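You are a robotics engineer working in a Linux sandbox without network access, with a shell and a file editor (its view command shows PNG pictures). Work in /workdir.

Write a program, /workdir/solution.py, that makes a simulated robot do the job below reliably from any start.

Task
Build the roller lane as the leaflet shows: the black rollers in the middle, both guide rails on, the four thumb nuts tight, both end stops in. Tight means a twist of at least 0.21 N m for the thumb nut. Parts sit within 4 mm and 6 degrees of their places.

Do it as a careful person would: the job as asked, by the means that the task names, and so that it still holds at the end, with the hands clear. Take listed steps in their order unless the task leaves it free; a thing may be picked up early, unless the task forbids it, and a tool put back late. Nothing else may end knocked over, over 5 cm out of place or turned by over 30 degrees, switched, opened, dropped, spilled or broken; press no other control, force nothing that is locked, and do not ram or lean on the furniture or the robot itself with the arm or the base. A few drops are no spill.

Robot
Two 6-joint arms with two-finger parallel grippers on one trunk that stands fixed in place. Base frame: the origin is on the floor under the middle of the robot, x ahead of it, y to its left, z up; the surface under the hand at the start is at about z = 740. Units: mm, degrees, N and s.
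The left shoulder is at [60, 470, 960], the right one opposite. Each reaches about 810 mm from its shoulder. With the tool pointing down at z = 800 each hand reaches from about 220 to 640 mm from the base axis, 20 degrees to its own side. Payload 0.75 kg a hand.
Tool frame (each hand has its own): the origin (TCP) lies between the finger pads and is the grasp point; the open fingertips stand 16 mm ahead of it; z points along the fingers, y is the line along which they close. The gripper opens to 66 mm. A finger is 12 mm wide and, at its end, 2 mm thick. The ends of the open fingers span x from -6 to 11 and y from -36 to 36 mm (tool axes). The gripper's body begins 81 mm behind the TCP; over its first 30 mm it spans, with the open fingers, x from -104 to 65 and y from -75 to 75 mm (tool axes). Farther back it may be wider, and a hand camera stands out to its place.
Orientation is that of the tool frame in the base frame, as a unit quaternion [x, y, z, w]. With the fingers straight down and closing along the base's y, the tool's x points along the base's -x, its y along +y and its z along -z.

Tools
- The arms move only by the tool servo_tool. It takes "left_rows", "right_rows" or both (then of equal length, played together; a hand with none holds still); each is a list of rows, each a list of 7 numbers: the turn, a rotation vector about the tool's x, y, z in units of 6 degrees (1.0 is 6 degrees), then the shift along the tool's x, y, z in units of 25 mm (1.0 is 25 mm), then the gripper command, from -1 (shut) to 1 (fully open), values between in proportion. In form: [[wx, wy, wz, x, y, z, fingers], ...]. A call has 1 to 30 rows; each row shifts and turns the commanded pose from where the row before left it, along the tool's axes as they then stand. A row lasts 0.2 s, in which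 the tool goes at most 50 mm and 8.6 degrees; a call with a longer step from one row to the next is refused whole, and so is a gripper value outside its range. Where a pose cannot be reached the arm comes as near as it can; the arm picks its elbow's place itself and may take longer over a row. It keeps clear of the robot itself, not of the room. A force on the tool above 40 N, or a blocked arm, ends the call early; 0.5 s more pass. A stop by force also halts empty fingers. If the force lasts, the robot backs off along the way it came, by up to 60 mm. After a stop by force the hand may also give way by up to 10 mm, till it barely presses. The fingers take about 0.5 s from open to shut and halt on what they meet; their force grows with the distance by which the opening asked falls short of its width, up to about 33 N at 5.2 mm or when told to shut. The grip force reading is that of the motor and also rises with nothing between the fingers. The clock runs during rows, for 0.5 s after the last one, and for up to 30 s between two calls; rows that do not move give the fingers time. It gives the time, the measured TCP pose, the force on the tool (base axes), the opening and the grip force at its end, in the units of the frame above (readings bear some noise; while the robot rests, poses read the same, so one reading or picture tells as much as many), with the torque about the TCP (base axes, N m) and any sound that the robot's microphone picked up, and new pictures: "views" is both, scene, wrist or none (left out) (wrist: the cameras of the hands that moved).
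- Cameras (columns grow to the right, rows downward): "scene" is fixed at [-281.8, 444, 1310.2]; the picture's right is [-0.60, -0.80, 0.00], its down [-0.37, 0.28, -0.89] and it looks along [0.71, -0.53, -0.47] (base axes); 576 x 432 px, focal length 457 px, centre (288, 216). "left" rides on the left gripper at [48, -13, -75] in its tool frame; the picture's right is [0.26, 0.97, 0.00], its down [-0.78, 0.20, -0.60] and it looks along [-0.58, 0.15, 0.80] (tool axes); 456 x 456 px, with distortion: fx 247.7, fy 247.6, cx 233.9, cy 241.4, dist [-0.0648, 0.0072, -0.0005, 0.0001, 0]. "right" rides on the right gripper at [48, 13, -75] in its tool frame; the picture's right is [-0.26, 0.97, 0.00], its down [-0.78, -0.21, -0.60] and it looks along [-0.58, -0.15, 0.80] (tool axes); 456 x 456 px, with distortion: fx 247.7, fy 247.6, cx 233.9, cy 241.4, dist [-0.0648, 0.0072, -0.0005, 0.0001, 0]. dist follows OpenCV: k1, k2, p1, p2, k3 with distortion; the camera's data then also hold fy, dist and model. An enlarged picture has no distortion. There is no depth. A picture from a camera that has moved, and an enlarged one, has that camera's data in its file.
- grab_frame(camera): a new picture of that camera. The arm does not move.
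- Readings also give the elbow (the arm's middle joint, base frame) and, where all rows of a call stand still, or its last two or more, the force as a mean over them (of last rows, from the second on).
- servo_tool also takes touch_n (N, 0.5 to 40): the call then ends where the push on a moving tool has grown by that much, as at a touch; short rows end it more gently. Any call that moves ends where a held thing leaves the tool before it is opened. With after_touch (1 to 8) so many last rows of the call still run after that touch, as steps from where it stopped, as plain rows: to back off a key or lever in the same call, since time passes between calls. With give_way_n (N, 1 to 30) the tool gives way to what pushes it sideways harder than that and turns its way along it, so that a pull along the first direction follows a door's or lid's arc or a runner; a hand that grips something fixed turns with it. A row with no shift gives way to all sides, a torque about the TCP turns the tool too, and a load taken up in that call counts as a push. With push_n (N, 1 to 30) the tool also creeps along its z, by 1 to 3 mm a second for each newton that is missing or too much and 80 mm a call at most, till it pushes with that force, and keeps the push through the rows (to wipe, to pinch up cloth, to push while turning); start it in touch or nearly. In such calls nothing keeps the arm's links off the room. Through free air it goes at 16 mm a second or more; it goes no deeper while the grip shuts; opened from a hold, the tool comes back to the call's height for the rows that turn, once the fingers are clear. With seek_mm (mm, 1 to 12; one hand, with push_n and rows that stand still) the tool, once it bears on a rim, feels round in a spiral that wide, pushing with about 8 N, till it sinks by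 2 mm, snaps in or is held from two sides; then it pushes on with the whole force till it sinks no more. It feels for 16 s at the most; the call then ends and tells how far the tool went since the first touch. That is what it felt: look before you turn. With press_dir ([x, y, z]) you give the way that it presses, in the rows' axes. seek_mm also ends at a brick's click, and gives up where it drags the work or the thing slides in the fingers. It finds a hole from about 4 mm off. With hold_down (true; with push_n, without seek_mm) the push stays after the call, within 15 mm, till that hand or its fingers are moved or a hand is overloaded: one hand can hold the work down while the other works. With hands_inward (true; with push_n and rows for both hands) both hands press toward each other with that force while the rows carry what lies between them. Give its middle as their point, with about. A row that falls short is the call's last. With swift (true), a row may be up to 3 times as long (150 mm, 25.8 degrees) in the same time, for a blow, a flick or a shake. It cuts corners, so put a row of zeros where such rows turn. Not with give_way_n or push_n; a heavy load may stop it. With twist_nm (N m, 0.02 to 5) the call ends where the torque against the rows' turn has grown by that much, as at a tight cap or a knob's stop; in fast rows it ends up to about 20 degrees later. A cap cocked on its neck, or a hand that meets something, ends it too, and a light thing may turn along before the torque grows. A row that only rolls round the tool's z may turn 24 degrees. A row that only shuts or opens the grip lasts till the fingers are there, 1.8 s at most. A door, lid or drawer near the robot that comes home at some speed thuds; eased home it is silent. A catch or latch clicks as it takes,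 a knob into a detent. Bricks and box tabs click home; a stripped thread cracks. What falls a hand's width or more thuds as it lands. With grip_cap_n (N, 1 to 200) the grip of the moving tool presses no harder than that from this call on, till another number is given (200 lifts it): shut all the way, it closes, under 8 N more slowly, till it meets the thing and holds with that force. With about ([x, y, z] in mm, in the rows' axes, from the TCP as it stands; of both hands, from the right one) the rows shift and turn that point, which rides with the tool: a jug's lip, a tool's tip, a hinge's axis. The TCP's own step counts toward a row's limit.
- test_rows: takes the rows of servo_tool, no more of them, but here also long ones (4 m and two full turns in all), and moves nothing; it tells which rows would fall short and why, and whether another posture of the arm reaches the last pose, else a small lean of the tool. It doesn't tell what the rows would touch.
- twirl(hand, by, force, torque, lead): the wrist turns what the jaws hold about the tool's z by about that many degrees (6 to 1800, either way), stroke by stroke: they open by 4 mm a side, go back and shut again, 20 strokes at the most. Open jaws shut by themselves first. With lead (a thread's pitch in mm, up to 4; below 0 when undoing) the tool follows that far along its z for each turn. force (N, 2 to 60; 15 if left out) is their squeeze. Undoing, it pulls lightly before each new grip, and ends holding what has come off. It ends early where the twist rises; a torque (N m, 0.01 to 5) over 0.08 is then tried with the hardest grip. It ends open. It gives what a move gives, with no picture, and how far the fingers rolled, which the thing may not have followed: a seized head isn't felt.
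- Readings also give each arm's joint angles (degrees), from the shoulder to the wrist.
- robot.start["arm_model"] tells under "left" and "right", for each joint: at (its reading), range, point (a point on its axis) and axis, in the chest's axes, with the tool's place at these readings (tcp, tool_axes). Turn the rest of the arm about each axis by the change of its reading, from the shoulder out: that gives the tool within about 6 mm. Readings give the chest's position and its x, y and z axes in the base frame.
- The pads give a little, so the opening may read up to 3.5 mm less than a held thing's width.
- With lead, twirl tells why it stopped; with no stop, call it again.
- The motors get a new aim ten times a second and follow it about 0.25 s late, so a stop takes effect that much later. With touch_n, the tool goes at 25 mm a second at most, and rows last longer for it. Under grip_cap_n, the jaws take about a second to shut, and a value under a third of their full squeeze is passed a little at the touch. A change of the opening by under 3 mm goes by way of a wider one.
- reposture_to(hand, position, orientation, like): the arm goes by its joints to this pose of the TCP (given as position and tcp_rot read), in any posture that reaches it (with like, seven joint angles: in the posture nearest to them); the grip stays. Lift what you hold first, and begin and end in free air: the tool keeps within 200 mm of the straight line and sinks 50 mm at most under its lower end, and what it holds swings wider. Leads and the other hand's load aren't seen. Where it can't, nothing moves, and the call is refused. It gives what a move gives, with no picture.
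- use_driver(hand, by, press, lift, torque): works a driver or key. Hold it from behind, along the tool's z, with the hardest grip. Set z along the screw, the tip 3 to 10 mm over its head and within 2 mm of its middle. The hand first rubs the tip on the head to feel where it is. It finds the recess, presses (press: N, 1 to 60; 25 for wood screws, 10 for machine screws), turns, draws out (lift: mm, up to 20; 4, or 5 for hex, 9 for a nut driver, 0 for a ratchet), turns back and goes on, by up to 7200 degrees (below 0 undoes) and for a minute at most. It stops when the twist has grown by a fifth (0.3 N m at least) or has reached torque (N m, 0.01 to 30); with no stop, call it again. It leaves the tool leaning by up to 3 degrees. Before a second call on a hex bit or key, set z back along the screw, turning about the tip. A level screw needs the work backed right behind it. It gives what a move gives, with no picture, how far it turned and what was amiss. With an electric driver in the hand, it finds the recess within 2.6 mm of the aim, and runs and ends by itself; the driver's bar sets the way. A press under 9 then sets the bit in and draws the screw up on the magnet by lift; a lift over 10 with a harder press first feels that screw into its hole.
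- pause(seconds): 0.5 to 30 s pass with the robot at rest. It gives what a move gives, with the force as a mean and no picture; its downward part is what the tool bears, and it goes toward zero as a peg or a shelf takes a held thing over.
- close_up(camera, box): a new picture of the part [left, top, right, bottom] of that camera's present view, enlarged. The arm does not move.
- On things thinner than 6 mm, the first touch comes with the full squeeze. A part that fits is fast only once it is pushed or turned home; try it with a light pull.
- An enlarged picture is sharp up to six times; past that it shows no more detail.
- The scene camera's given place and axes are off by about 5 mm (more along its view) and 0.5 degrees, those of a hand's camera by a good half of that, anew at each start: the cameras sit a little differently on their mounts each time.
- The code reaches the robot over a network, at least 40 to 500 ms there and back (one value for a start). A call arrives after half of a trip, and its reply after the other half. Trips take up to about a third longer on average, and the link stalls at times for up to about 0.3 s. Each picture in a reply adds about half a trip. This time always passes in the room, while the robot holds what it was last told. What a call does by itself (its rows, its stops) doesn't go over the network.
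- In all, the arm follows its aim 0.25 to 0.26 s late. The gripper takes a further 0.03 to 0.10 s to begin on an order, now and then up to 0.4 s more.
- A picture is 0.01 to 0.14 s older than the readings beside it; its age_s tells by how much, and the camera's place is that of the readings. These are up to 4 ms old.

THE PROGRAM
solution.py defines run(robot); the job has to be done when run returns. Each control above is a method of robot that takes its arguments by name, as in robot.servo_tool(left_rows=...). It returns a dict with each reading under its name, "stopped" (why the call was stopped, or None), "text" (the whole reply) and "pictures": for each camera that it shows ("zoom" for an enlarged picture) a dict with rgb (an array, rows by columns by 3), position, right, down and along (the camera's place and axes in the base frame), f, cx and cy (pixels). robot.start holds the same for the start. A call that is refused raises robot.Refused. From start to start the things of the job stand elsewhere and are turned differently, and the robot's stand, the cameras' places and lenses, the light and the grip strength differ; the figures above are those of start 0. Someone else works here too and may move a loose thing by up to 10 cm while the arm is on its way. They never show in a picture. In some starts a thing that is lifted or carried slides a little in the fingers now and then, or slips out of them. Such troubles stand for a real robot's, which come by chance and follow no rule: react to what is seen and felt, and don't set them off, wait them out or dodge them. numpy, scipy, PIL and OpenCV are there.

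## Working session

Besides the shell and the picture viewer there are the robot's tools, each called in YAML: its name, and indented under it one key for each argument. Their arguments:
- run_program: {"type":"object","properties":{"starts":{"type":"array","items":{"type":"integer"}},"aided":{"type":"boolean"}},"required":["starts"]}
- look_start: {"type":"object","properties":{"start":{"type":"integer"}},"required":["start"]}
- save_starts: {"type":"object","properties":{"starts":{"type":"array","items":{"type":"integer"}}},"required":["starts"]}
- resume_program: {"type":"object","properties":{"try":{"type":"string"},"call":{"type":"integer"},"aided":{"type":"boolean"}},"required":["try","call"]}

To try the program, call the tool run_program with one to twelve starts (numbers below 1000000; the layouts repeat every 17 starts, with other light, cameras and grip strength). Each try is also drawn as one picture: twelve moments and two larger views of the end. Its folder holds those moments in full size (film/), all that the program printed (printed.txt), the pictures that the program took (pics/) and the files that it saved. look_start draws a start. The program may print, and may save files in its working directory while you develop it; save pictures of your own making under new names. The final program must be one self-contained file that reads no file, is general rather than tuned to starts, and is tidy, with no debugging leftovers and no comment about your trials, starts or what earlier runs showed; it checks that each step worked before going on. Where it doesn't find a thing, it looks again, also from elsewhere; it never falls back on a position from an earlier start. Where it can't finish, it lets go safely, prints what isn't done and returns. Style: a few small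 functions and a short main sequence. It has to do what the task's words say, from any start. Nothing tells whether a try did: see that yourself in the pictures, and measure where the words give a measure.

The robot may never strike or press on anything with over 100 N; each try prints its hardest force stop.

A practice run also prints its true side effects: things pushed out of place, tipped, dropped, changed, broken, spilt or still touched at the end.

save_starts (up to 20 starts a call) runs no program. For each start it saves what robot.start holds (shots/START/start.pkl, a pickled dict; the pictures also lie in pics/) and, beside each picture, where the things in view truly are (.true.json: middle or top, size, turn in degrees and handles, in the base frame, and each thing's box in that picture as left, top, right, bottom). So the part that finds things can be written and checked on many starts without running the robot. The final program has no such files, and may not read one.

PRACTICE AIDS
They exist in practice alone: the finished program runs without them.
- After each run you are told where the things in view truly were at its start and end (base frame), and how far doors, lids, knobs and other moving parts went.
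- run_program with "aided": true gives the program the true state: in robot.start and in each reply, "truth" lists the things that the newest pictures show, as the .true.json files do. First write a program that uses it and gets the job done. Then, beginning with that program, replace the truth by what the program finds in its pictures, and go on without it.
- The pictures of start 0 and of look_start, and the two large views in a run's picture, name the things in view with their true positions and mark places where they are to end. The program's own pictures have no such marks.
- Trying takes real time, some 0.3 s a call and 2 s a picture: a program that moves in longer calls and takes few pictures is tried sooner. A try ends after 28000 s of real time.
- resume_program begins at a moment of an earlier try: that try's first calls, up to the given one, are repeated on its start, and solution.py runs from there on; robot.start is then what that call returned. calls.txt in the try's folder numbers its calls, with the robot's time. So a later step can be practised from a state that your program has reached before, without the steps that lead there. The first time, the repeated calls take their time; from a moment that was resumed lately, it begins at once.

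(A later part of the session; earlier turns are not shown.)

```bash
cd /workdir && cat src/c_vision.py src/d_arm.py
```

```text
# ---------------------------------------------------------------- seeing

PIXEL_MIDDLE, EDGE_NOISE, SHAPE_NOISE = .5, 1.0, .35
# Colours relative to the table top.
PAINTS = {"table": (1, 1, 1), "black": (.2, .2, .2), "hand": (.2, .2, .2), "cap": (.42, .42, .44),
          "grey": (.62, .62, .65), "steel": (.75, .75, .75), "mirror": (.7, .7, .7), "blue": (.25, .42, .85),
          "red": (.85, .2, .2), "yellow": (1.05, .82, .15), "brass": (.65, .48, .08), "bore": (.2, .03, .03)}
PAINT_NAMES = list(PAINTS)
PAINT_RGB = np.array(list(PAINTS.values()), float)


def paint_ids(*names):
    return [PAINT_NAMES.index(n) for n in names]


def likeness(rgb):
    """How much white-balanced pixels look like each paint, from 0 to 1."""
    r, g, b = np.moveaxis(rgb, -1, 0)
    most, mean = np.maximum(rgb.max(-1), .12), rgb.mean(-1)
    ramp = lambda value, none, full: np.clip((value - none) / (full - none), 0, 1)
    like = {"blue": ramp((b - r) / most, .15, .35), "red": ramp((r - g - np.abs(g - b)) / most, .1, .25),
            "yellow": ramp(np.minimum(g - b, 2 * (g - .55 * r)) / most, .15, .35)}
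    plain, dark = 1 - sum(like.values()).clip(0, 1), ramp(most, .7, .5)
    like.update(table=plain * ramp(mean, .3, .5), grey=plain * ramp(mean, 1.05, .9), cap=plain * ramp(mean, .85, .65),
                steel=np.ones_like(plain), mirror=np.ones_like(plain), brass=like["yellow"], black=dark, hand=dark,
                bore=np.maximum(dark, like["red"]))
    return np.stack([like[name] for name in PAINT_NAMES])


class Picture:
    """One picture and the camera body that took it."""

    def __init__(self, data, camera):
        self.camera, self.f = camera, data["f"]
        self.scale = np.array([data["f"], data.get("fy", data["f"])])
        self.centre = np.array([data["cx"], data["cy"]]) - PIXEL_MIDDLE
        self.dist = np.array(data.get("dist", np.zeros(5)), float)
        self.size = np.array(data["rgb"].shape[1::-1])
        self.raw = data["rgb"].astype(np.float32)
        self.rgb = None

    def project(self, points):
        """Pixels and depths of points."""
        p = apply(inv(self.camera.pose), points)
        xy = np.clip(p[..., :2] / np.maximum(p[..., 2:], 1e-3), -1.6, 1.6)
        k1, k2, p1, p2, k3 = self.dist
        r2 = (xy ** 2).sum(-1, keepdims=True)
        xy = xy * (1 + r2 * (k1 + r2 * (k2 + r2 * k3)) + 2 * xy @ [[p2], [p1]]) + r2 * [p2, p1]
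        return xy * self.scale + self.centre, p[..., 2]

    def rays(self, pixels):
        xy = (np.asarray(pixels, float).reshape(-1, 1, 2) - self.centre) / self.scale
        xy = cv2.undistortPoints(xy, np.eye(3), self.dist).reshape(-1, 2)
        return unit(np.c_[xy, np.ones(len(xy))]) @ self.camera.pose[:3, :3].T

    def inside(self, pixels, margin=0):
        return ((pixels > margin) & (pixels < self.size - 1 - margin)).all(-1)

    def sample(self, pixels, image=None):
        pixels = np.asarray(pixels, np.float32)
        image = self.rgb if image is None else image
        return cv2.remap(image, pixels[..., 0], pixels[..., 1], cv2.INTER_LINEAR, borderMode=cv2.BORDER_REPLICATE)

    def balance(self, bodies):
        """Scales the colours so that the table top is white."""
        grid = np.mgrid[4:self.size[0]:12, 4:self.size[1]:12].reshape(2, -1).T
        seen = self.raw[grid[:, 1], grid[:, 0]]
        paint = cast(bodies, self.camera.position, self.rays(grid))[1]
        plain = (np.ptp(seen, axis=1) < .3 * seen.max(1)) & (seen.max(1) > 70)
        table = plain & (paint == 0)
        chosen = seen[table if table.sum() > 30 else plain if plain.sum() > 30 else ...]
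        self.rgb = self.raw / np.maximum(np.median(chosen, axis=0), 40)

    def expect(self, bodies):
        """Notes what the known things hide, and which colours they do not account for."""
        bodies = [b for b in bodies if b is not self.camera.parent]
        if self.rgb is None:
            self.balance(bodies)
        grid = np.mgrid[1:self.size[1] + 2:3, 1:self.size[0] + 2:3]
        distance, paint, _ = cast(bodies, self.camera.position, self.rays(grid[::-1].reshape(2, -1).T))
        full = lambda a: a.reshape(grid.shape[1:]).repeat(3, 0).repeat(3, 1)[:self.size[1], :self.size[0]]
        self.distance, paint = full(distance), full(paint)
        self.vote = 2 * likeness(self.rgb) - 1
        for number in np.unique(paint[paint > 0]):
            self.vote[number][cv2.dilate(np.uint8(paint == number), np.ones((5, 5))) > 0] *= 0

    def support(self, points, paints):
        """For points that should have these paints: 1 if they are seen so, -1 if not, 0 if hidden."""
        pixels, depth = self.project(points)
        column, row = np.moveaxis(pixels.round().clip(0, self.size - 1).astype(int), -1, 0)
        free = self.distance[row, column] > np.linalg.norm(points - self.camera.position, axis=-1) - 6
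        return self.vote[paints, row, column] * (free & self.inside(pixels) & (depth > 15))


def cast(bodies, eye, rays):
    """Distance, paint and body number of what each ray meets first."""
    distance = np.full(len(rays), np.inf)
    paint, owner = np.zeros(len(rays), int), np.full(len(rays), -1)
    for number, body in enumerate(bodies):
        t = body.pose
        local_eye, local_rays = apply(inv(t), eye), rays @ t[:3, :3]
        for solid in body.solids:
            to = solid.middle - local_eye
            reach = to @ to - solid.radius ** 2
            near = np.flatnonzero(local_rays @ to > (np.sqrt(reach) if reach > 0 else -np.inf))
            if len(near):
                d = solid.hit(local_eye, local_rays[near])
                nearer = d < distance[near]
                near = near[nearer]
                distance[near], paint[near], owner[near] = d[nearer], PAINT_NAMES.index(solid.paint), number
    return distance, paint, owner


def vague(inner, outer):
    """Which pairs of paints give an edge whose sign of contrast is not known."""
    shiny, dark = paint_ids("steel", "mirror"), paint_ids("black", "hand", "cap", "blue", "red", "yellow")
    return (np.isin(inner, shiny) & ~np.isin(outer, dark)) | (np.isin(outer, shiny) & ~np.isin(inner, dark))


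def usable(inner, outer):
    """Which pairs of paints give an edge that is worth looking for."""
    clear = (np.linalg.norm(PAINT_RGB[inner] - PAINT_RGB[outer], axis=1) > .3) & ~vague(inner, outer)
    return (clear | np.isin(inner, paint_ids("mirror"))) & (outer != PAINT_NAMES.index("hand"))


class Edges:
    """Points along the visible outlines of some bodies in a picture."""

    def __init__(self, picture, bodies, wanted, step=4.0, clear=2.5):
        self.picture, self.bodies = picture, bodies
        eye = picture.camera.position
        ends, owner, paint = [np.zeros((0, 2, 3))], [], []
        for number, body in enumerate(bodies):
            if any(body is w for w in wanted):
                t = body.pose
                local_eye = apply(inv(t), eye)
                for solid in body.solids:
                    if solid.sharp:
                        ends.append(apply(t, solid.outline(local_eye)))
                        owner += [number] * len(ends[-1])
                        paint += [PAINT_NAMES.index(solid.paint)] * len(ends[-1])
        ends = np.concatenate(ends)
        along = ends[:, 1] - ends[:, 0]
        pixels, depth = picture.project(ends)
        aside = ((pixels < 0).all(1) | (pixels > picture.size).all(1)).any(1) & (depth > 15).all(1)
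        counts = np.ceil(np.linalg.norm(along, axis=1) * picture.f / 200 + 1e-6).astype(int).clip(1, 600) * ~aside
        edge = np.repeat(np.arange(len(ends)), counts)
        share = (np.arange(len(edge)) - np.repeat(np.cumsum(counts) - counts, counts) + .5) / counts[edge]
        points = ends[edge, 0] + along[edge] * share[:, None]
        pixels, depth = picture.project(points)
        side = cross(unit(points - eye), along[edge] / counts[edge, None])
        length = np.linalg.norm(side, axis=1) * picture.f / np.maximum(depth, 1)
        length *= (depth > 15) & picture.inside(pixels, 3)
        keep = np.diff(np.floor(np.cumsum(length) / step), prepend=0) > 0
        points, side, depth, edge = points[keep], unit(side[keep]), depth[keep], edge[keep]
        owner, paint = np.array(owner, int)[edge], np.array(paint, int)[edge]
        offsets = np.array([-clear, -.3, .3, clear])[:, None, None] * side * (depth / picture.f)[:, None]
        distance, met, who = (a.reshape(4, -1) for a in cast(bodies, eye, unit(points + offsets - eye).reshape(-1, 3)))
        own = (met == paint) & (who == owner)
        flip = own[2] & ~own[1]
        side[flip] *= -1
        met[:, flip], own[:, flip], distance[:, flip] = met[::-1, flip], own[::-1, flip], distance[::-1, flip]
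        far = np.linalg.norm(points - eye, axis=1)
        keep = own[0] & own[1] & (met[2] == met[3]) & (distance[2] > far - 3) & usable(paint, met[2])
        self.owner, self.inner, self.outer = owner[keep], paint[keep], met[2, keep]
        self.local, self.local_side = points[keep], side[keep]
        self.telling = ~np.isin([self.inner, self.outer], paint_ids("brass")).any(0)
        for number in np.unique(self.owner):
            mine, back = self.owner == number, inv(bodies[number].pose)
            self.local[mine] = apply(back, self.local[mine])
            self.local_side[mine] = self.local_side[mine] @ back[:3, :3].T
        self.locate()
        self.first = self.pixels

    def fresh(self):
        """Whether the points have moved so little that they still lie on the visible outlines."""
        return np.abs(self.pixels - self.first).max(initial=0) < 2

    def locate(self):
        """Where the points now lie, in space and in the picture."""
        self.points, self.side = self.local.copy(), self.local_side.copy()
        for number in np.unique(self.owner):
            mine, t = self.owner == number, self.bodies[number].pose
            self.points[mine], self.side[mine] = apply(t, self.local[mine]), self.local_side[mine] @ t[:3, :3].T
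        self.pixels = self.picture.project(self.points)[0]
        along = cross(self.side, unit(self.points - self.picture.camera.position))
        tangent = unit(self.picture.project(self.points + .1 * along)[0] - self.pixels)
        outward = (self.picture.project(self.points + .1 * self.side)[0] - self.pixels) / .1
        self.normal = tangent[:, ::-1] * [1, -1]
        rate = (outward * self.normal).sum(1)
        self.normal *= np.sign(rate)[:, None]
        self.rate = np.abs(rate)
        self.noise = np.maximum(EDGE_NOISE, SHAPE_NOISE * self.rate)

    def strength(self, pixels, offsets, which=...):
        """How much the picture looks like each edge at these distances across it from some pixels."""
        normal, inner, outer = self.normal[which], self.inner[which], self.outer[which]
        line = pixels[:, None] + np.arange(offsets[0] - 2.5, offsets[-1] + 2.6, .5)[:, None] * normal[:, None]
        sideways = (normal[:, ::-1] * [1, -1])[:, None]
        rgb = sum(self.picture.sample(line + k * sideways) for k in (-1, 0, 1)) / 3
        either = vague(inner, outer)[:, None]
        level = (rgb * unit(np.where(either, 1, PAINT_RGB[outer] - PAINT_RGB[inner]))[:, None]).sum(2)
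        slope = (level[:, 7:-3] + level[:, 6:-4] - level[:, 4:-6] - level[:, 3:-7]) / 2
        slope = np.where(either, 1.5 * np.abs(slope), slope)
        like, rows = likeness(rgb), np.arange(len(rgb))
        fitting = like[inner, rows, :-10] * (.3 + .7 * like[outer, rows, 10:])
        return slope, fitting * self.picture.inside(line[:, 5:-5], 1)

    def match(self, reach):
        """Finds each edge in the picture, up to reach pixels away."""
        self.found, self.quality = self.pixels, np.zeros(len(self.pixels))
        if not len(self.pixels):
            return
        reach = np.broadcast_to(reach, len(self.pixels))
        widest = np.ceil(reach.max()) + 1
        offsets = np.arange(-widest, widest + .1, .5)
        slope, fitting = self.strength(self.pixels, offsets)
        peak = np.zeros_like(slope, bool)
        peak[:, 1:-1] = (slope[:, 1:-1] >= slope[:, :-2]) & (slope[:, 1:-1] > slope[:, 2:])
        score = np.sqrt(slope.clip(0, .5)) * fitting * peak * (1 - .5 * (offsets / reach[:, None]) ** 2).clip(0)
        rows, best = np.arange(len(slope)), score.argmax(1).clip(1, len(offsets) - 2)
        a, b, c = (slope[rows, best + k] for k in (-1, 0, 1))
        exact = offsets[best] + .25 * ((a - c) / np.minimum(a - 2 * b + c, -1e-6)).clip(-1, 1)
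        self.found = self.pixels + exact[:, None] * self.normal
        self.quality = np.clip((b - .04) / .12, 0, 1) * fitting[rows, best] * (score[rows, best] > 0)

    def of(self, body):
        """Which of the points belong to a body; for None, all."""
        return np.array([body is None or b is body for b in self.bodies])[self.owner]

    def error(self):
        return ((self.found - self.pixels) * self.normal).sum(1)

    def jacobian(self, free):
        """Pixels that each point moves outward for a small twist of each free body."""
        columns = []
        for body in free:
            t = body.pose
            sign = np.array([b.rides_on(body) for b in self.bodies], float) - self.picture.camera.rides_on(body)
            side = self.side @ t[:3, :3] * (self.rate * sign[self.owner])[:, None]
            columns += [side, np.radians(cross(apply(inv(t), self.points), side))]
        return np.hstack(columns)


def agreement(edges, body=None):
    """The share of a body's edge points that the pictures show where they belong, and how many there are in all."""
    good = np.concatenate([((e.quality > .3) & (np.abs(e.error()) < 1.2 * e.noise))[e.of(body) & e.telling] for e in edges])
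    return good.sum() / max(len(good), 1), len(good)


def fit(pictures, bodies, wanted, free, rounds=6, widest=14.0, priors=None):
    """Moves the free bodies till the outlines of the wanted ones match the pictures."""
    priors = priors or [b.local.copy() for b in free]
    firmness = np.zeros((6 * len(free),) * 2)
    for k, body in enumerate(free):
        firmness[6 * k:6 * k + 6, 6 * k:6 * k + 6] = np.linalg.inv(body.cov)
    prior_cov = cov = np.linalg.inv(firmness)
    sights = [[b for b in bodies if b is not p.camera.parent] for p in pictures]
    for picture, sight in zip(pictures, sights):
        if picture.rgb is None:
            picture.balance(sight)
    edges = [None] * len(pictures)
    for k in range(rounds):
        limit = widest * (2.5 / widest) ** (k / max(rounds - 2, 1))
        edges = [e if e and e.fresh() else Edges(p, sight, wanted) for e, p, sight in zip(edges, pictures, sights)]
        for e in edges:
            j = e.jacobian(free)
            doubt = np.sqrt(((j @ prior_cov) * j).sum(1))
            e.reach = np.maximum(np.minimum(2 + 2.5 * doubt, limit), 2.5 * e.noise)
            e.match(e.reach)
        for inner in range(4):
            normal = firmness.copy()
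            pull = firmness @ np.concatenate([to_twist(inv(b.local) @ p) for b, p in zip(free, priors)])
< truncated lines 276-286 >
...       e.locate()
    return edges, [cov[6 * k:6 * k + 6, 6 * k:6 * k + 6] for k in range(len(free))]


def probes(solids, each=3.0):
    """Points just inside the telling solids of a shape, and their paints."""
    dice, points, paints = np.random.default_rng(0), [], []
    for solid in solids:
        if solid.sharp and solid.paint not in ("steel", "mirror", "brass", "bore"):
            n = int(each * solid.radius ** .5) + 1
            a, b = solid.corners[dice.integers(len(solid.corners), size=(2, n))] - solid.middle
            inset = (1 - 4 / np.ptp(solid.corners, axis=0)).clip(.3)
            points += list(solid.middle + inset * (a + (b - a) * dice.uniform(-.1, 1.1, (n, 1)).clip(0, 1)))
            paints += paint_ids(solid.paint) * n
    return np.array(points), np.array(paints)


def in_poses(points, poses):
    return points @ np.swapaxes(poses[:, :3, :3], 1, 2) + poses[:, None, :3, 3]


def by_colour(pictures, points, paints):
    """A judge of a thing's poses by the colours at some points on it; each picture adds from -1 to 1."""
    return lambda poses: sum(p.support(in_poses(points, poses), paints).mean(1) for p in pictures)


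def by_outline(edges, body, half=1.2):
    """A judge of a body's poses, near its present one, by how sharply the pictures change across its outline."""
    def judge(poses):
        total = np.zeros(len(poses))
        for e in (e for e in edges if e.of(body).any()):
            mine, grey = e.of(body), e.picture.rgb.mean(2)
            pixels = e.picture.project(in_poses(e.local[mine], poses))[0]
            across = e.normal[mine] * np.maximum(half * e.rate[mine, None], 1.5)
            steps = np.abs(np.diff([e.picture.sample(pixels + k * across, grey) for k in (-3, -1, 1, 3)], axis=0))
            total += (steps[1] - np.minimum(steps[0], steps[2])).clip(0, .12).sum(1)
        return total
    return judge


def lengthwise(edges, body, reach=30):
    """How far a long body must slide along itself for its ends to lie where the pictures show them."""
    shifts = np.arange(-reach, reach + 1)
    poses, total = body.pose @ np.array([pose(s * X) for s in shifts]), np.zeros(len(shifts))
    for e in edges:
        ends = np.flatnonzero(e.of(body) & (np.abs(e.local_side[:, 0]) > .3))[:400]
        if len(ends):
            pixels = e.picture.project(in_poses(e.local[ends], poses))[0].reshape(-1, 2)
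            slope, fitting = e.strength(pixels, np.array([-1, 1]), np.tile(ends, len(shifts)))
            total += (np.clip((slope - .04) / .12, 0, 1) * fitting).max(1).reshape(len(shifts), -1).sum(1)
    return shifts[total.argmax()] * (total.max() > 1.2 * total[np.abs(shifts) < 3].max() + 2)


def hunt(judge, poses, jump):
    """The pose, among these or some jumps (mm, degrees) from the best of them, that a judge likes best."""
    dice, poses = np.random.default_rng(0), np.array(poses)
    for scale in (1, 1, .7, .5, .3, .2, .1):
        best = poses[np.argsort(-judge(poses), kind="stable")[:8]]
        jumps = dice.normal(size=(400, 6)) * jump * scale
        poses = np.concatenate([best, best[np.arange(400) % len(best)] @ [from_twist(v) for v in jumps]])
    return poses[judge(poses).argmax()]


# ---------------------------------------------------------------- the arms

OPEN, PAD, ROW_UNITS = 66.0, np.array([2.5, 0, 10]), np.repeat([25, 6], 3)


def as_rows(command, poses, width):
    """The rows that lead the commanded pose through some poses, and where they leave it."""
    rows = []
    for goal in poses:
        step = (to_twist(inv(command) @ goal) / ROW_UNITS).round(3)
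        command = command @ from_twist(step * ROW_UNITS)
        rows.append(np.r_[step[3:], step[:3], np.clip(width / 33 - 1, -1, 1)].tolist())
    return rows, command


def camera_pose(data):
    u, _, v = np.linalg.svd(np.c_[data["right"], data["down"], data["along"]])
    return pose(data["position"], u @ v)


class Slack:
    """Learns from pictures how far a tool truly lies from where its motors read it."""

    # Joint zeros, sag, gear errors, the place of the frame, that of the fingers, and what drifts as the arm moves.
    SIGMA = np.r_[[1.0, 1.5, 2, 3, 3, 3], [.3] * 4, [.15] * 12, [15, 15, 4, .3, .3, 1.2], [.4, .3, .5, .15, .15, .15],
                  [.05, .05, .06, .12, .12, .12], [.25] * 3]
    DRIFT = slice(34, 43)

    def __init__(self, shoulder):
        self.shoulder, self.at = shoulder, None
        self.mean, self.cov = np.zeros(len(self.SIGMA)), np.diag(self.SIGMA ** 2)

    def features(self, read):
        q = joints(self.shoulder, read)
        per_joint, p, back = jacobian(self.shoulder, q), read[:3, 3], read[:3, :3].T
        _, axes, points = links(self.shoulder, q)
        sag = (axes * cross(p - 110 * read[:3, 2] - points, -Z)).sum(1)[1:5] / [300, 200, 100, 100]
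        base = np.block([[back, back @ np.radians(cross(np.eye(3), p - [500, 0, TABLE_Z])).T], [0 * back, back]])
        q = np.radians(q)
        return np.hstack([per_joint, per_joint[:, 1:5] * sag, per_joint * np.sin(q), per_joint * np.cos(q),
                          base, np.eye(6), per_joint, np.eye(6)[:, :3]])

    def moved(self, read):
        """Lets the local part of what was learnt fade with the way gone."""
        if self.at is not None:
            far, turned = gap(self.at, read)
            keep = np.ones(len(self.mean))
            keep[self.DRIFT] = np.exp(-far / 200 - turned / 50)
            self.mean = self.mean * keep
            self.cov = self.cov * np.outer(keep, keep) + np.diag((1 - keep ** 2) * self.SIGMA ** 2)
        self.at = read

    def true(self, read):
        return read @ from_twist(self.features(read) @ self.mean)

    def read(self, true, rounds=3):
        read = true
        for _ in range(rounds):
            read = true @ inv(from_twist(self.features(read) @ self.mean))
        return read

    def doubt(self, read):
        f = self.features(read)
        return f @ self.cov @ f.T + spread(.15, .05)

    def learn(self, read, seen, seen_cov):
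        f, doubt = self.features(read), self.doubt(read)
        gain = self.cov @ f.T @ np.linalg.inv(doubt)
        self.mean = self.mean + gain @ (to_twist(inv(read) @ seen) - f @ self.mean)
        self.cov = self.cov - gain @ (doubt - seen_cov) @ gain.T


class Arm:
    """One arm with its gripper and camera. Poses are true ones unless they are called read or command."""

    def __init__(self, cell, name):
        self.cell, self.name, self.side = cell, name, 1 if name == "left" else -1
        start = cell.robot.start
        self.shoulder = np.add(start["chest position"], start["arm_model"][name]["point"][1])
        self.slack = Slack(self.shoulder)
        self.tool, self.limbs = Body(PALM), Body()
        self.fingers = [Body(solids, parent=self.tool) for solids in FINGERS]
        self.bodies = self.fingers + [self.tool, self.limbs]
        self.width, self.held, self.played = OPEN, None, 0
        self.note(start)
        self.command = self.read
        self.relax()
        self.camera = Body(local=inv(self.read) @ camera_pose(start["pictures"][name]), parent=self.tool,
                           cov=spread(2.5, 2, 3, .35, .35, .35))

    def note(self, reply):
        """Takes in the readings of a reply."""
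        get = lambda key: reply[f"{self.name}_{key}"]
        self.read = pose(get("position"), Rotation.from_quat(get("tcp_rot")).as_matrix())
        self.posture, self.q = list(get("joint angles")), joints(self.shoulder, self.read)
        self.opening, self.torque = get("opening"), get("ft_torque")
        self.cell.squeeze = max(self.cell.squeeze, get("finger_force"))
        self.force, self.torque, self.grip_force = np.array(get("wrist_force")), np.array(self.torque), get("finger_force")  #dbg
        self.slack.moved(self.read)
        self.tool.local, self.tool.cov = self.slack.true(self.read), self.slack.doubt(self.read)
        for side, finger in zip((-1, 1), self.fingers):
            finger.local = pose([0, side * self.opening / 2, 0])
        self.limbs.solids = [Solid(*ends, "hand", sharp=False) for ends in limb_ends(self.shoulder, self.q)]

    @property
    def pose(self):
        return self.tool.local

    @property
    def other(self):
        return self.cell.right if self.side > 0 else self.cell.left

    @property
    def mass(self):
        return MASSES[self.held.kind] if self.held else 0.0

    def relax(self):
        """Aims at where the arm is, so that it pushes on nothing."""
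        self.target, self.aim, self.way, self.trim = self.q, self.q, np.zeros(6), np.zeros(6)

    def anchor(self):
        """Sets the robot's commanded pose anew, at where the arm is."""
        self.relax()
        command = links(self.shoulder, self.q + lead(self.shoulder, self.q, 0, self.mass))[0]
        with suppress(Trouble):
            self.cell.call("reposture_to", hand=self.name, position=command[:3, 3].tolist(), like=self.posture,
                           orientation=Rotation.from_matrix(command[:3, :3]).as_quat().tolist())
            self.command, self.played = command, 0

    def angles(self, goal):
        return joints(self.shoulder, self.slack.read(goal))

    def rows(self, q, width):
        """The rows toward these joint angles, each joint led by as much as its friction holds it back."""
        ahead = q + self.trim
        turning = np.abs(ahead - self.aim) > [.03, .2, .06, .06, .06, .06]
        self.way = np.where(turning, np.sign(ahead - self.aim), self.way)
        led = (ahead + lead(self.shoulder, q, self.way, self.mass)).clip(JOINT_LOW, JOINT_HIGH)
        start, command = self.command, links(self.shoulder, led)[0]
        far, turned = gap(start, command)
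        n = int(max(far / 45, turned / 8.3)) + 1
        rows, self.command = as_rows(start, [blend(start, command, (k + 1) / n) for k in range(n)], width)
        self.aim, self.target, self.width, self.played = np.where(turning, ahead, self.aim), q, width, self.played + n
        return rows

    def can_follow(self, path):
        """Whether the robot finds a path within its reach and clear of itself."""
        poses = [links(self.shoulder, q)[0] for q in path[::-(len(path) // 30 + 1)][::-1]]
        rows = as_rows(self.command, poses, self.width)[0]
        return "fall short" not in self.cell.call("test_rows", **{f"{self.name}_rows": rows})["text"]

    def play(self, path, widths=None, **options):
        """Runs through joint angles. Tells whether it was stopped."""
        widths = np.broadcast_to(self.width if widths is None else widths, len(path))
        rows = [row for q, width in zip(path, widths) for row in self.rows(q, float(width))]
        for k in range(0, len(rows), 30):
            reply = self.cell.call("servo_tool", **{f"{self.name}_rows": rows[k:k + 30]}, **options)
            if reply["stopped"] or "out of reach" in reply["text"]:
                for arm in self.cell.arms:
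                    arm.command = arm.read
                    arm.anchor()
                return True
        return False

    def set_fingers(self, width, **options):
        return self.play([self.target] * 2, width, **options)

    @property
    def goal(self):
        """The pose that the arm was last sent to."""
        return self.slack.true(links(self.shoulder, self.target)[0])

    def line(self, goal, step=8.0):
        """Joint angles along a straight line to a pose."""
        start, end = links(self.shoulder, self.target)[0], self.slack.read(goal)
        far, turned = gap(start, end)
        n = int(max(far / step, 3 * turned / step)) + 1
        return [joints(self.shoulder, blend(start, end, (k + 1) / n)) for k in range(n)]

    def room(self, read, mass, bearable):
        """How far a pose and a load leave the arm from each of its limits; from 1 on it is at ease."""
        q, far = joints(self.shoulder, read), np.linalg.norm(read[:3, 3] - HAND * read[:3, 2] - self.shoulder)
        return np.array([(602 - far) / 25, (far - 200) / 60, (69.6 - q[1]) / 5, (110 - abs(q[3])) / 60, (q[4] - 12) / 20,
                         (121 - q[4]) / 15, (168 - abs(q[5])) / 30, (125 - abs(q[0])) / 20,
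                         (bearable - sum(burden(self.shoulder, q, mass))) / 2.2])

    def strain(self, goal, mass=0.0, bearable=HOLDS):
        """How near to its limits a pose and a load take the arm: 0 is easy, infinite is out of reach."""
        if np.linalg.norm(goal[:3, 3] - HAND * goal[:3, 2] - self.shoulder) > 635:
            return np.inf
        room = self.room(self.slack.read(goal, 1), mass, bearable)
        return np.inf if room.min() < 0 else ((1 - room).clip(0) ** 2).sum()

    def clearance(self, goal, obstacles, width=None, load=None):
        """How far the arm, with the tool at a pose and a load in the fingers, is from touching anything."""
        half = (self.width if width is None else width) / 2
        corners = [ends.reshape(-1, 3) for ends in limb_ends(self.shoulder, joints(self.shoulder, goal))]
        corners += corners_of((PALM, goal), *((solids, goal @ pose([0, s * half, 0])) for s, solids in zip((-1, 1), FINGERS)))
        corners += corners_of((load.solids, goal @ load.local)) if load else []
        distances = Hull(corners).distances(obstacles, goal[:3, :3])
        return min(distances[:len(PALM) + 2].min() - 4, distances.min())

    def miss(self, goal, points):
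        """How far some points that ride on the tool are from where the goal puts them."""
        return apply(goal, points) - apply(self.pose, points)

    def steps(self, points, shifts, tilt=(0, 0, 0), shoulder_cost=5.0):
        """Joint steps that shift points on the tool, with as little tilt and work for the sticky shoulder as may be."""
        j = jacobian(self.shoulder, self.q)
        rates = [self.pose[:3, :3] @ (j[:3] + np.radians(cross(j[3:].T, p)).T) for p in points]
        weight = np.tile([1, 1, .6], len(points)) / np.sqrt(len(points))
        a = np.vstack([np.vstack(rates) * weight[:, None], j[3:], np.diag([.7, shoulder_cost, .7, .5, .5, .3])])
        return np.linalg.lstsq(a, np.r_[np.ravel(shifts) * weight, tilt, np.zeros(6)], rcond=None)[0]

    def correct(self, goal, points, gain=.7, play=0.0, **more):
        """Trims the command by a share of what these points miss their places by, beyond some play."""
        miss = self.miss(goal, points)
        miss *= (1 - play / np.linalg.norm(miss, axis=1, keepdims=True).clip(1e-6)).clip(0)
        self.trim = self.trim + gain * self.steps(points, miss, to_twist(inv(self.pose) @ goal)[3:], **more)

    def settle(self, goal, within=1.0, points=(PAD,), tries=8):
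        """Corrects the command till these points on the tool rest where the goal puts them."""
        for _ in range(tries):
            if np.linalg.norm(self.miss(goal, points) * [1, 1, .6], axis=1).max() < within:
                return True
            self.correct(goal, points, shoulder_cost=2.5)
            if self.play([self.angles(goal)]):
                break
        return False
```

```bash
cd /workdir && cat src/e_cell.py src/f_move.py src/g_find.py
```

```text
# ---------------------------------------------------------------- the work place

class Cell:
    """The robot, and what it knows of the things on the table."""

    def __init__(self, robot):
        self.robot = robot
        self.frame = Body(frame_solids(), pose([520, 0, TABLE_Z]))
        self.stands = Body(stand_solids(), parent=self.frame)
        self.bounds = Body(bound_solids(), parent=self.frame)
        self.beyond = Body(beyond_solids(), parent=self.frame)
        self.trunk = Body(trunk_solids(), pose(robot.start["chest position"]))
        self.parts, self.built, self.tight = [], {}, set()
        self.setbacks, self.dice, self.squeeze = 0, np.random.default_rng(0), 20.0
        self.arms = self.left, self.right = Arm(self, "left"), Arm(self, "right")
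        self.scene_camera = Body(local=camera_pose(robot.start["pictures"]["scene"]), cov=spread(20, 1))

    def call(self, tool, **arguments):
        try:
            reply = getattr(self.robot, tool)(**arguments)
        except self.robot.Refused as refusal:
            raise Trouble(f"{tool} was refused: {refusal}")
        if "left_position" in reply:
            for arm in self.arms:
                arm.note(reply)
        return reply

    @property
    def progress(self):
        return len(self.built) + len(self.tight)

    def whim(self):
        """A random cost, which makes the choices differ after repeated setbacks."""
        return self.dice.uniform(0, .5 * np.clip(self.setbacks - 1, 0, 3))

    def add(self, kind, where, parent=None):
        self.parts.append(Body(SHAPES[kind], kind=kind))
        self.parts[-1].put(where, parent, spread(3, 3, 2, 2, 2, 2))
        return self.parts[-1]

    def forget(self, part):
        self.parts.remove(part)
        self.built = {seat: p for seat, p in self.built.items() if p is not part}

    def on(self, parent):
        """The parts that ride on the frame or on a tool or, for None, lie loose."""
        return [p for p in self.parts if p.parent is parent]

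    def missing(self):
        return [kind for kind, count in COUNTS.items() if sum(p.kind == kind for p in self.parts) < count]

    def bodies(self):
        return [self.frame, self.stands, self.beyond] + self.parts + self.left.bodies + self.right.bodies

    def obstacles(self, arm, skip=(), with_other=True):
        """What an arm must keep clear of."""
        things = [self.frame, self.stands, self.bounds, self.trunk] + self.parts + arm.other.bodies * with_other
        return Hull(corners_of(*((b.solids, b.pose) for b in things if b not in skip and not b.rides_on(arm.tool))))

    def picture(self, arm=None, around=None):
        """A picture from a hand's camera or the scene camera, enlarged around some points if they are given."""
        name, camera = (arm.name, arm.camera) if arm else ("scene", self.scene_camera)
        if around is not None:
            whole = Picture(self.robot.start["pictures"][name], camera)
            pixels = whole.project(around)[0]
            zoom = np.clip((whole.size / (np.ptp(pixels, axis=0) + 24)).min(), 1, 6)
            half = whole.size / zoom / 2
            middle = np.clip((pixels.min(0) + pixels.max(0)) / 2, half, whole.size - half)
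            if zoom > 1.15:
                corners = np.r_[middle - half, middle + half].round().astype(int).tolist()
                return Picture(self.call("close_up", camera=name, box=corners)["pictures"]["zoom"], camera)
        return Picture(self.call("grab_frame", camera=name)["pictures"][name], camera)

    def measure(self, pictures, parts=(), learn=True):
        """Fits these parts, and the hands and cameras that matter, to the pictures. Returns the matched edges."""
        arms = [a for a in self.arms if any(b.rides_on(a.tool) for b in [*(p.camera for p in pictures), *parts])]
        carriers = [a.tool for a in arms] + [self.scene_camera] * any(p.camera is self.scene_camera for p in pictures)
        believed = [b.local for b in carriers]
        wanted = [self.frame, self.stands, *parts, *self.on(self.frame), *(f for a in arms for f in a.fingers if a.held)]
        edges, covs = fit(pictures, self.bodies(), wanted, [*carriers, *parts])
        shifts = [(part, lengthwise(edges, part)) for part in parts if part.kind != "nut"]
        if any(shift for _, shift in shifts):
            trace("   lengthwise", [(p.kind, s) for p, s in shifts])  #dbg
            for part, shift in shifts:
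                part.local = part.local @ pose(shift * X)
            edges, covs = fit(pictures, self.bodies(), wanted, [*carriers, *parts], priors=believed + [p.local for p in parts])
        if learn and agreement(edges)[0] > .5:
            for arm, cov in zip(arms, covs):
                arm.slack.learn(arm.read, arm.pose, cov)
                arm.tool.cov = arm.slack.doubt(arm.read)
        else:
            for body, local in zip(carriers, believed):
                body.local = local
        return edges


# ---------------------------------------------------------------- finding a way

def grip(point, lean):
    """Tool pose on a part: the pads at this point of it, closing along its y, the fingers leaning toward its x."""
    rotation = turn(Y, -lean) @ np.diag([-1.0, 1, -1])
    return pose(point - rotation @ PAD, rotation)


def way_out(tool):
    """The steepest direction in which a thing slides out from between the fingers."""
    return unit(Z - tool[:3, 1] * tool[2, 1])


def raised(arm, tool, by):
    """A pose higher up, drawn toward the shoulder as far as the reach demands."""
    inward = unit((arm.shoulder - tool[:3, 3]) * [1, 1, 0])
    poses = (shifted(tool, by * Z + back * inward) for back in (0, 10, 25, 50, -25, -60))
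    return next((p for p in poses if arm.strain(p) < np.inf), None)


def routes(arm, goal):
    """Ways to a pose as corners in the joints: straight, over what is in the way, and drawn back toward the shoulder."""
    here, end = arm.goal, arm.angles(goal)
    for up, down in ((0, 0), (0, 40), (40, 0), (40, 40), (0, 90), (90, 0), (90, 40), (40, 90), (90, 90), (150, 150)):
        lifted = [raised(arm, tool, by) for tool, by in ((here, up), (goal, down)) if by]
        if all(tool is not None for tool in lifted):
            yield [arm.target] + [arm.angles(tool) for tool in lifted] + [end]
    dice = np.random.default_rng(0)
    for _ in range(60):
        vias = [q + dice.normal([0, -18, 12, 0, 10, 0], [12, 14, 14, 10, 15, 15]) for q in (arm.target, end)]
        if all(arm.strain(arm.slack.true(links(arm.shoulder, q)[0])) < np.inf for q in vias):
            yield [arm.target, *vias, end]


def travel(arm, goal):
    """Takes an arm to a pose through free air."""
    if arm.played > 200:
        arm.anchor()
    obstacles, margin = arm.cell.obstacles(arm), 28 if arm.held and arm.held.kind == "rail" else 18
    room = lambda tool: arm.clearance(tool, obstacles, load=arm.held)
    ends = [(tool[:3, 3], room(tool)) for tool in (arm.goal, goal)]
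    best = (-margin / 2, None)
    for corners in routes(arm, goal):
        path, worst = [q for a, b in zip(corners, corners[1:]) for q in sweep(arm.shoulder, a, b)], 0.0
        for tool in (arm.slack.true(links(arm.shoulder, q)[0]) for q in path):
            needed = min([margin] + [least - 3 + .15 * np.linalg.norm(tool[:3, 3] - p) for p, least in ends])
            worst = min(worst, room(tool) - needed)
            if worst < best[0]:
                break
        if worst > best[0] and arm.can_follow(path):
            best = (worst, path)
        if best[0] == 0:
            break
    if best[1] is None:
        raise Trouble(f"no free way for the {arm.name} arm")
    arm.trim = np.zeros(6)
    if arm.play(best[1]):
        raise Trouble(f"the {arm.name} arm was stopped on its way")
    trace("travel", arm.name, len(best[1]), best[0], arm.q - arm.target)  #dbg


def park(arm):
    """Takes an arm to its own side, out of the other one's way."""
    goal = pose(arm.shoulder + [290, -arm.side * 40, 20], turn(Z, -arm.side * 8) @ np.diag([-1.0, 1, -1]))
    if max(gap(arm.goal, goal)) > 15:
        travel(arm, goal)


def look_at(arm, points, near=220.0, slope=40.0):
    """Takes a hand to where its camera has a free view of these points, at best from so near and so steeply."""
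    cell, middle, options = arm.cell, np.mean(points, axis=0), []
    for azimuth in range(0, 360, 20):
        for steep in (22, 35, 50, 65, 80):
            rotation = turn(Z, azimuth) @ turn(Y, steep - 70) @ np.diag([-1.0, 1, -1])
            sight = rotation @ turn(Y, -20) @ Z
            for far in near * np.array([.8, 1, 1.3, 1.7, 2.2]):
                tool = pose(middle - far * sight - rotation @ arm.camera.local[:3, 3], rotation)
                options.append((abs(np.log(far / near)) * 1.5 + abs(steep - slope) / 60 + cell.whim(), tool))
    options.sort(key=lambda o: o[0])
    obstacles = cell.obstacles(arm)
    sight = [b for b in cell.bodies() if not b.rides_on(arm.tool) and b is not arm.limbs]
    best = (np.inf, None)
    for cost, tool in options:
        if cost > best[0]:
            break
        q = joints(arm.shoulder, tool)
        cost += arm.strain(tool) + (np.maximum([abs(q[0]) - 60, q[2] - 125, abs(q[5]) - 110], 0) / [20, 20, 80]) @ [1, 1, 1]
        if cost < best[0]:
            eye = (tool @ arm.camera.local)[:3, 3]
            hidden = cast(sight, eye, unit(points - eye))[0] < np.linalg.norm(points - eye, axis=1) - 3
            cost += 4 * hidden.mean()
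            if cost < best[0] and arm.clearance(tool, obstacles, load=arm.held) > 35:
                best = (cost, tool)
    if best[1] is None:
        raise Trouble(f"the {arm.name} camera finds no place to look from")
    travel(arm, best[1])


# ---------------------------------------------------------------- finding things

PROBES = {kind: probes(solids) for kind, solids in SHAPES.items()}
# Places on the table (lane axes) for the left and the right camera to look at, round by round.
LOOKS = [((-110, 190), (-130, -300)), ((-130, 40), (-110, -190)), ((0, 60), (-140, -430)),
         ((-230, 120), (-20, -80)), ((-200, 330), (-250, -230)), ((20, 260), (0, -430))]


def station_probe():
    """Points on the frame, on the stops in their holder and on the table beside the frame."""
    sets = [probes(frame_solids(), 1.5)] + [(apply(t, PROBES["stop"][0]), PROBES["stop"][1]) for t in HOLDER]
    bare = [(x, y, 0) for x in (-45, 0, 45) for y in (-100, -50, 0, 50, 100)]
    bare += [(x, y, 0) for x in (-90, -45, 0, 45, 90) for y in (-222, 222)]
    sets += [(bare, np.zeros(len(bare), int))] * 2
    return tuple(np.concatenate(column) for column in zip(*sets))


def find_frame(cell, pictures, reach, step):
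    """Where some pictures show the frame, within reach of where it is believed to be."""
    for picture in pictures:
        picture.expect(cell.left.bodies + cell.right.bodies)
    steps = np.arange(-reach, reach + 1, step)
    poses = [shifted(cell.frame.pose, [x, y, 0]) for x in steps for y in steps]
    return hunt(by_colour(pictures, *station_probe()), poses, [4, 4, 0, 0, 0, 0])


def align(cell, picture, carrier):
    """Sets a camera, or the hand that carries it, right by the frame in its picture. Tells whether that worked."""
    believed, apparent = carrier.local, find_frame(cell, [picture], 66, 6)
    best = (.55, believed)
    for yaw in (0, -5, 5):
        for x, y in ((0, 0), (0, 20), (0, -20), (15, 0), (-15, 0)):
            if best[0] < .72:
                carrier.local = cell.frame.pose @ inv(apparent @ pose([x, y, 0], turn(Z, yaw))) @ believed
                wanted = [cell.frame, cell.stands, *cell.on(cell.frame)]
                share, count = agreement(fit([picture], cell.bodies(), wanted, [carrier], 8, 24, [believed])[0])
                best = max(best, (share * (count > 100), carrier.local), key=lambda b: b[0])
    carrier.local = best[1]
    trace("align", best[0], gap(believed, best[1]))  #dbg
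    return best[1] is not believed


def align_hand(arm, picture):
    """Finds by the fingers how a hand's camera sits, and by the frame where the hand truly is."""
    cell = arm.cell
    fit([picture], cell.bodies(), arm.fingers, [arm.camera])
    return align(cell, picture, arm.tool) and bool(cell.measure([picture]))


def find_station(cell):
    """Finds the frame with its stands, and sets the cameras and both hands right by it."""
    cameras = {"scene": cell.scene_camera, "left": cell.left.camera, "right": cell.right.camera}
    pictures = [Picture(cell.robot.start["pictures"][name], camera) for name, camera in cameras.items()]
    cell.frame.local = find_frame(cell, pictures, 240, 12)
    for kind, places in (("stop", HOLDER), ("steel", RACK)):
        for place in places:
            cell.add(kind, cell.frame.pose @ place, cell.frame)
    aligned = [align_hand(arm, picture) for arm, picture in zip(cell.arms, pictures[1:])]
    for arm in cell.arms:
        arm.anchor()
        park(arm)
    if align(cell, cell.picture(), cell.scene_camera):
        cell.scene_camera.cov = spread(1, .1)
    for arm, done in zip(cell.arms, aligned):
        for near, slope in ((330, 65), (400, 50), (280, 80), (350, 35)):
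            look_at(arm, apply(cell.frame.pose, [[0, arm.side * 110, BAR_TOP]]), near, slope)
            arm.set_fingers(28)
            done = align_hand(arm, cell.picture(arm))
            arm.width = OPEN
            park(arm)
            if done:
                break
        else:
            raise Trouble(f"the {arm.name} camera does not find the frame")


def sort_rollers(cell):
    """Tells the black rollers in the rack from the steel ones."""
    rollers = [p for p in cell.parts if p.kind == "steel"]
    look_at(cell.left, np.array([p.position for p in rollers]) + ROLLER_RADIUS * Z, 300, 65)
    picture = cell.picture(cell.left)
    picture.expect(cell.left.bodies + cell.right.bodies)
    dark = by_colour([picture], *probes(SHAPES["black"][:1], 12))(np.array([p.pose for p in rollers]))
    trace("dark", dark)  #dbg
    for k in np.argsort(-dark)[:COUNTS["black"]]:
        rollers[k].kind, rollers[k].solids = "black", SHAPES["black"]
    show(cell.measure([picture]), "rack")  #dbg


def shown(edges, part, least=.55):
    share, count = agreement(edges, part)
    return share > least and share * count >= 8


def confirm(cell, pictures, parts, glimpsed=()):
    """Corrects the places of some parts and forgets those that the pictures deny. Returns the matched edges."""
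    for part in [*parts, *glimpsed]:
        part.cov = spread(2.5, 2.5, 1, 1, 1, 1.5)
    edges = cell.measure(pictures, [*parts, *glimpsed])
    for part in [*parts, *glimpsed]:
        share, count = agreement(edges, part)
        if count >= 12 and share < (.15 if part in glimpsed else .4):
            trace("denied", part.kind, part.position, share, count)  #dbg
            cell.forget(part)
    return edges


def stray_spots(cell, pictures, paint):
    """Places on the table where the pictures show a paint that nothing known accounts for."""
    spots = []
    for picture in pictures:
        rows, columns = np.nonzero(picture.vote[paint] > .6)
        if len(rows):
            eye, rays = picture.camera.position, picture.rays(np.c_[columns, rows])
            far = (TABLE_Z + 14 - eye[2]) / np.minimum(rays[:, 2], -1e-3)
            spots += list((eye + rays * far[:, None])[far < picture.distance[rows, columns] + 5])
    spots = np.unique(np.round(apply(inv(cell.frame.pose), np.reshape(spots, (-1, 3)))[:, :2] / 6), axis=0) * 6
    spots = spots[(spots > [TABLE_EDGE - 10, -660]).all(1) & (spots < [160, 660]).all(1)]
    return spots[::len(spots) // 250 + 1]


def guesses(cell, pictures, kind):
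    """The likeliest poses of a missing part: in a seat, and on the table in each way that it can lie."""
    points, paints = PROBES[kind]
    places = [seat.local for seat in SEATS if seat.kind == kind and seat not in cell.built]
    places = [cell.frame.pose @ shifted(place, up * Z) for place in places for up in (0, 4, 8)[:1 + 2 * (kind == "nut")]]
    if places:
        yield 0, places[by_colour(pictures, points, paints)(np.array(places)).argmax()]
    spots = stray_spots(cell, pictures, paints[0])
    floors = TRAY_Z * (np.abs(spots - TRAY) < TRAY_HALF).all(1)
    turns = np.array([pose(rotation=turn(Z, a)) for a in range(0, 360, 60 if kind == "nut" else 8)])
    for rank, rest in enumerate(RESTS[kind] if len(spots) else []):
        poses = np.concatenate([cell.frame.pose @ pose(at) @ turns for at in np.c_[spots, floors]])
        yield rank, hunt(by_colour(pictures, apply(rest, points), paints), poses, [4, 4, 0, 0, 0, 4]) @ rest


def painted(pictures, part):
    """How well the pictures show the paints that a part turns toward them, from -1 to 1."""
    points = apply(part.pose, probes(part.solids, 20)[0])
    votes = np.concatenate([p.support(points, cast([part], p.camera.position, unit(points - p.camera.position))[1]) for p in pictures])
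    return votes.sum() / max(np.count_nonzero(votes), 1)


def discover(cell, pictures, kind):
    """Looks for a missing part. Tells whether it is found."""
    for picture in pictures:
        picture.expect(cell.bodies() + [cell.bounds])
    found = []
    for rank, guess in guesses(cell, pictures, kind):
        if by_colour(pictures, *PROBES[kind])(guess[None])[0] > .2:
            part = cell.add(kind, guess)
            edges = cell.measure(pictures, [part], learn=False)
            trace("   candidate", kind, rank, part.position, agreement(edges, part), painted(pictures, part))  #dbg
            if shown(edges, part):
                found.append((agreement(edges, part)[0] + painted(pictures, part) - .2 * (rank > 0), len(found), part))
            cell.forget(part)
    cell.parts += [max(found)[2]] if found else []
    return bool(found)


def survey(cell):
    """Looks over the table, from more and more places, till every part is known."""
    arms = [arm for arm in cell.arms if not arm.held]
    for spots in LOOKS:
        for arm in arms:
            look_at(arm, apply(cell.frame.pose, [[*spots[arm.side < 0], 20]]), 320, 65)
        pictures = [cell.picture(arm) for arm in arms]
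        confirm(cell, pictures, cell.on(None))
        for kind in cell.missing():
            while kind in cell.missing() and discover(cell, pictures, kind):
                pass
        show(confirm(cell, pictures, cell.on(None)), "survey")  #dbg
        report(cell)  #dbg
        if not cell.missing():
            return
    raise Trouble(f"no more of these can be found: {', '.join(cell.missing())}")


def close_looks(arm, part, helped=True):
    """Pictures of a part from the hand at it, and enlarged ones from the other hand and the scene camera."""
    points = apply(part.pose, KINDS[part.kind].points)
    around = np.vstack([points + [x, y, z] for x in (-24, 24) for y in (-24, 24) for z in (-28, 38)])
    return [arm.cell.picture(arm), arm.cell.picture(None, around)] + [arm.cell.picture(arm.other, around) for _ in range(helped)]


def locate(cell, pictures, part, doubt):
    """Fits a part to the pictures, hunting for it farther off if need be. Tells whether they show it."""
    believed, part.cov = part.pose, spread(*doubt)
    edges = cell.measure(pictures, [part])
    show(edges, part.kind)  #dbg
    trace("locate", part.kind, to_twist(inv(believed) @ part.pose), [agreement([e], part) for e in edges])  #dbg
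    if shown(edges, part, .7):
        return True
    pictures = [e.picture for e in edges if e is edges[0] or agreement([e])[0] > .25]
    edges = cell.measure(pictures, [part], learn=False)
    results = [(agreement(edges, part)[0] * shown(edges, part), part.pose)]
    for picture in pictures:
        picture.expect([b for b in cell.bodies() if b is not part])
    judge = by_outline(edges, part) if part.kind == "steel" else by_colour(pictures, *PROBES[part.kind])
    for scale in (1, 2, 4):
        part.put(hunt(judge, [believed], scale * np.array(doubt)), part.parent, part.cov)
        edges = cell.measure(pictures, [part], learn=False)
        trace("  hunted", to_twist(inv(believed) @ part.pose), [agreement([e], part) for e in edges])  #dbg
        results.append((agreement(edges, part)[0] * shown(edges, part), part.pose))
    share, where = max(results, key=lambda r: r[0])
    part.put(where if share else believed, part.parent, part.cov)
    return share > 0
```

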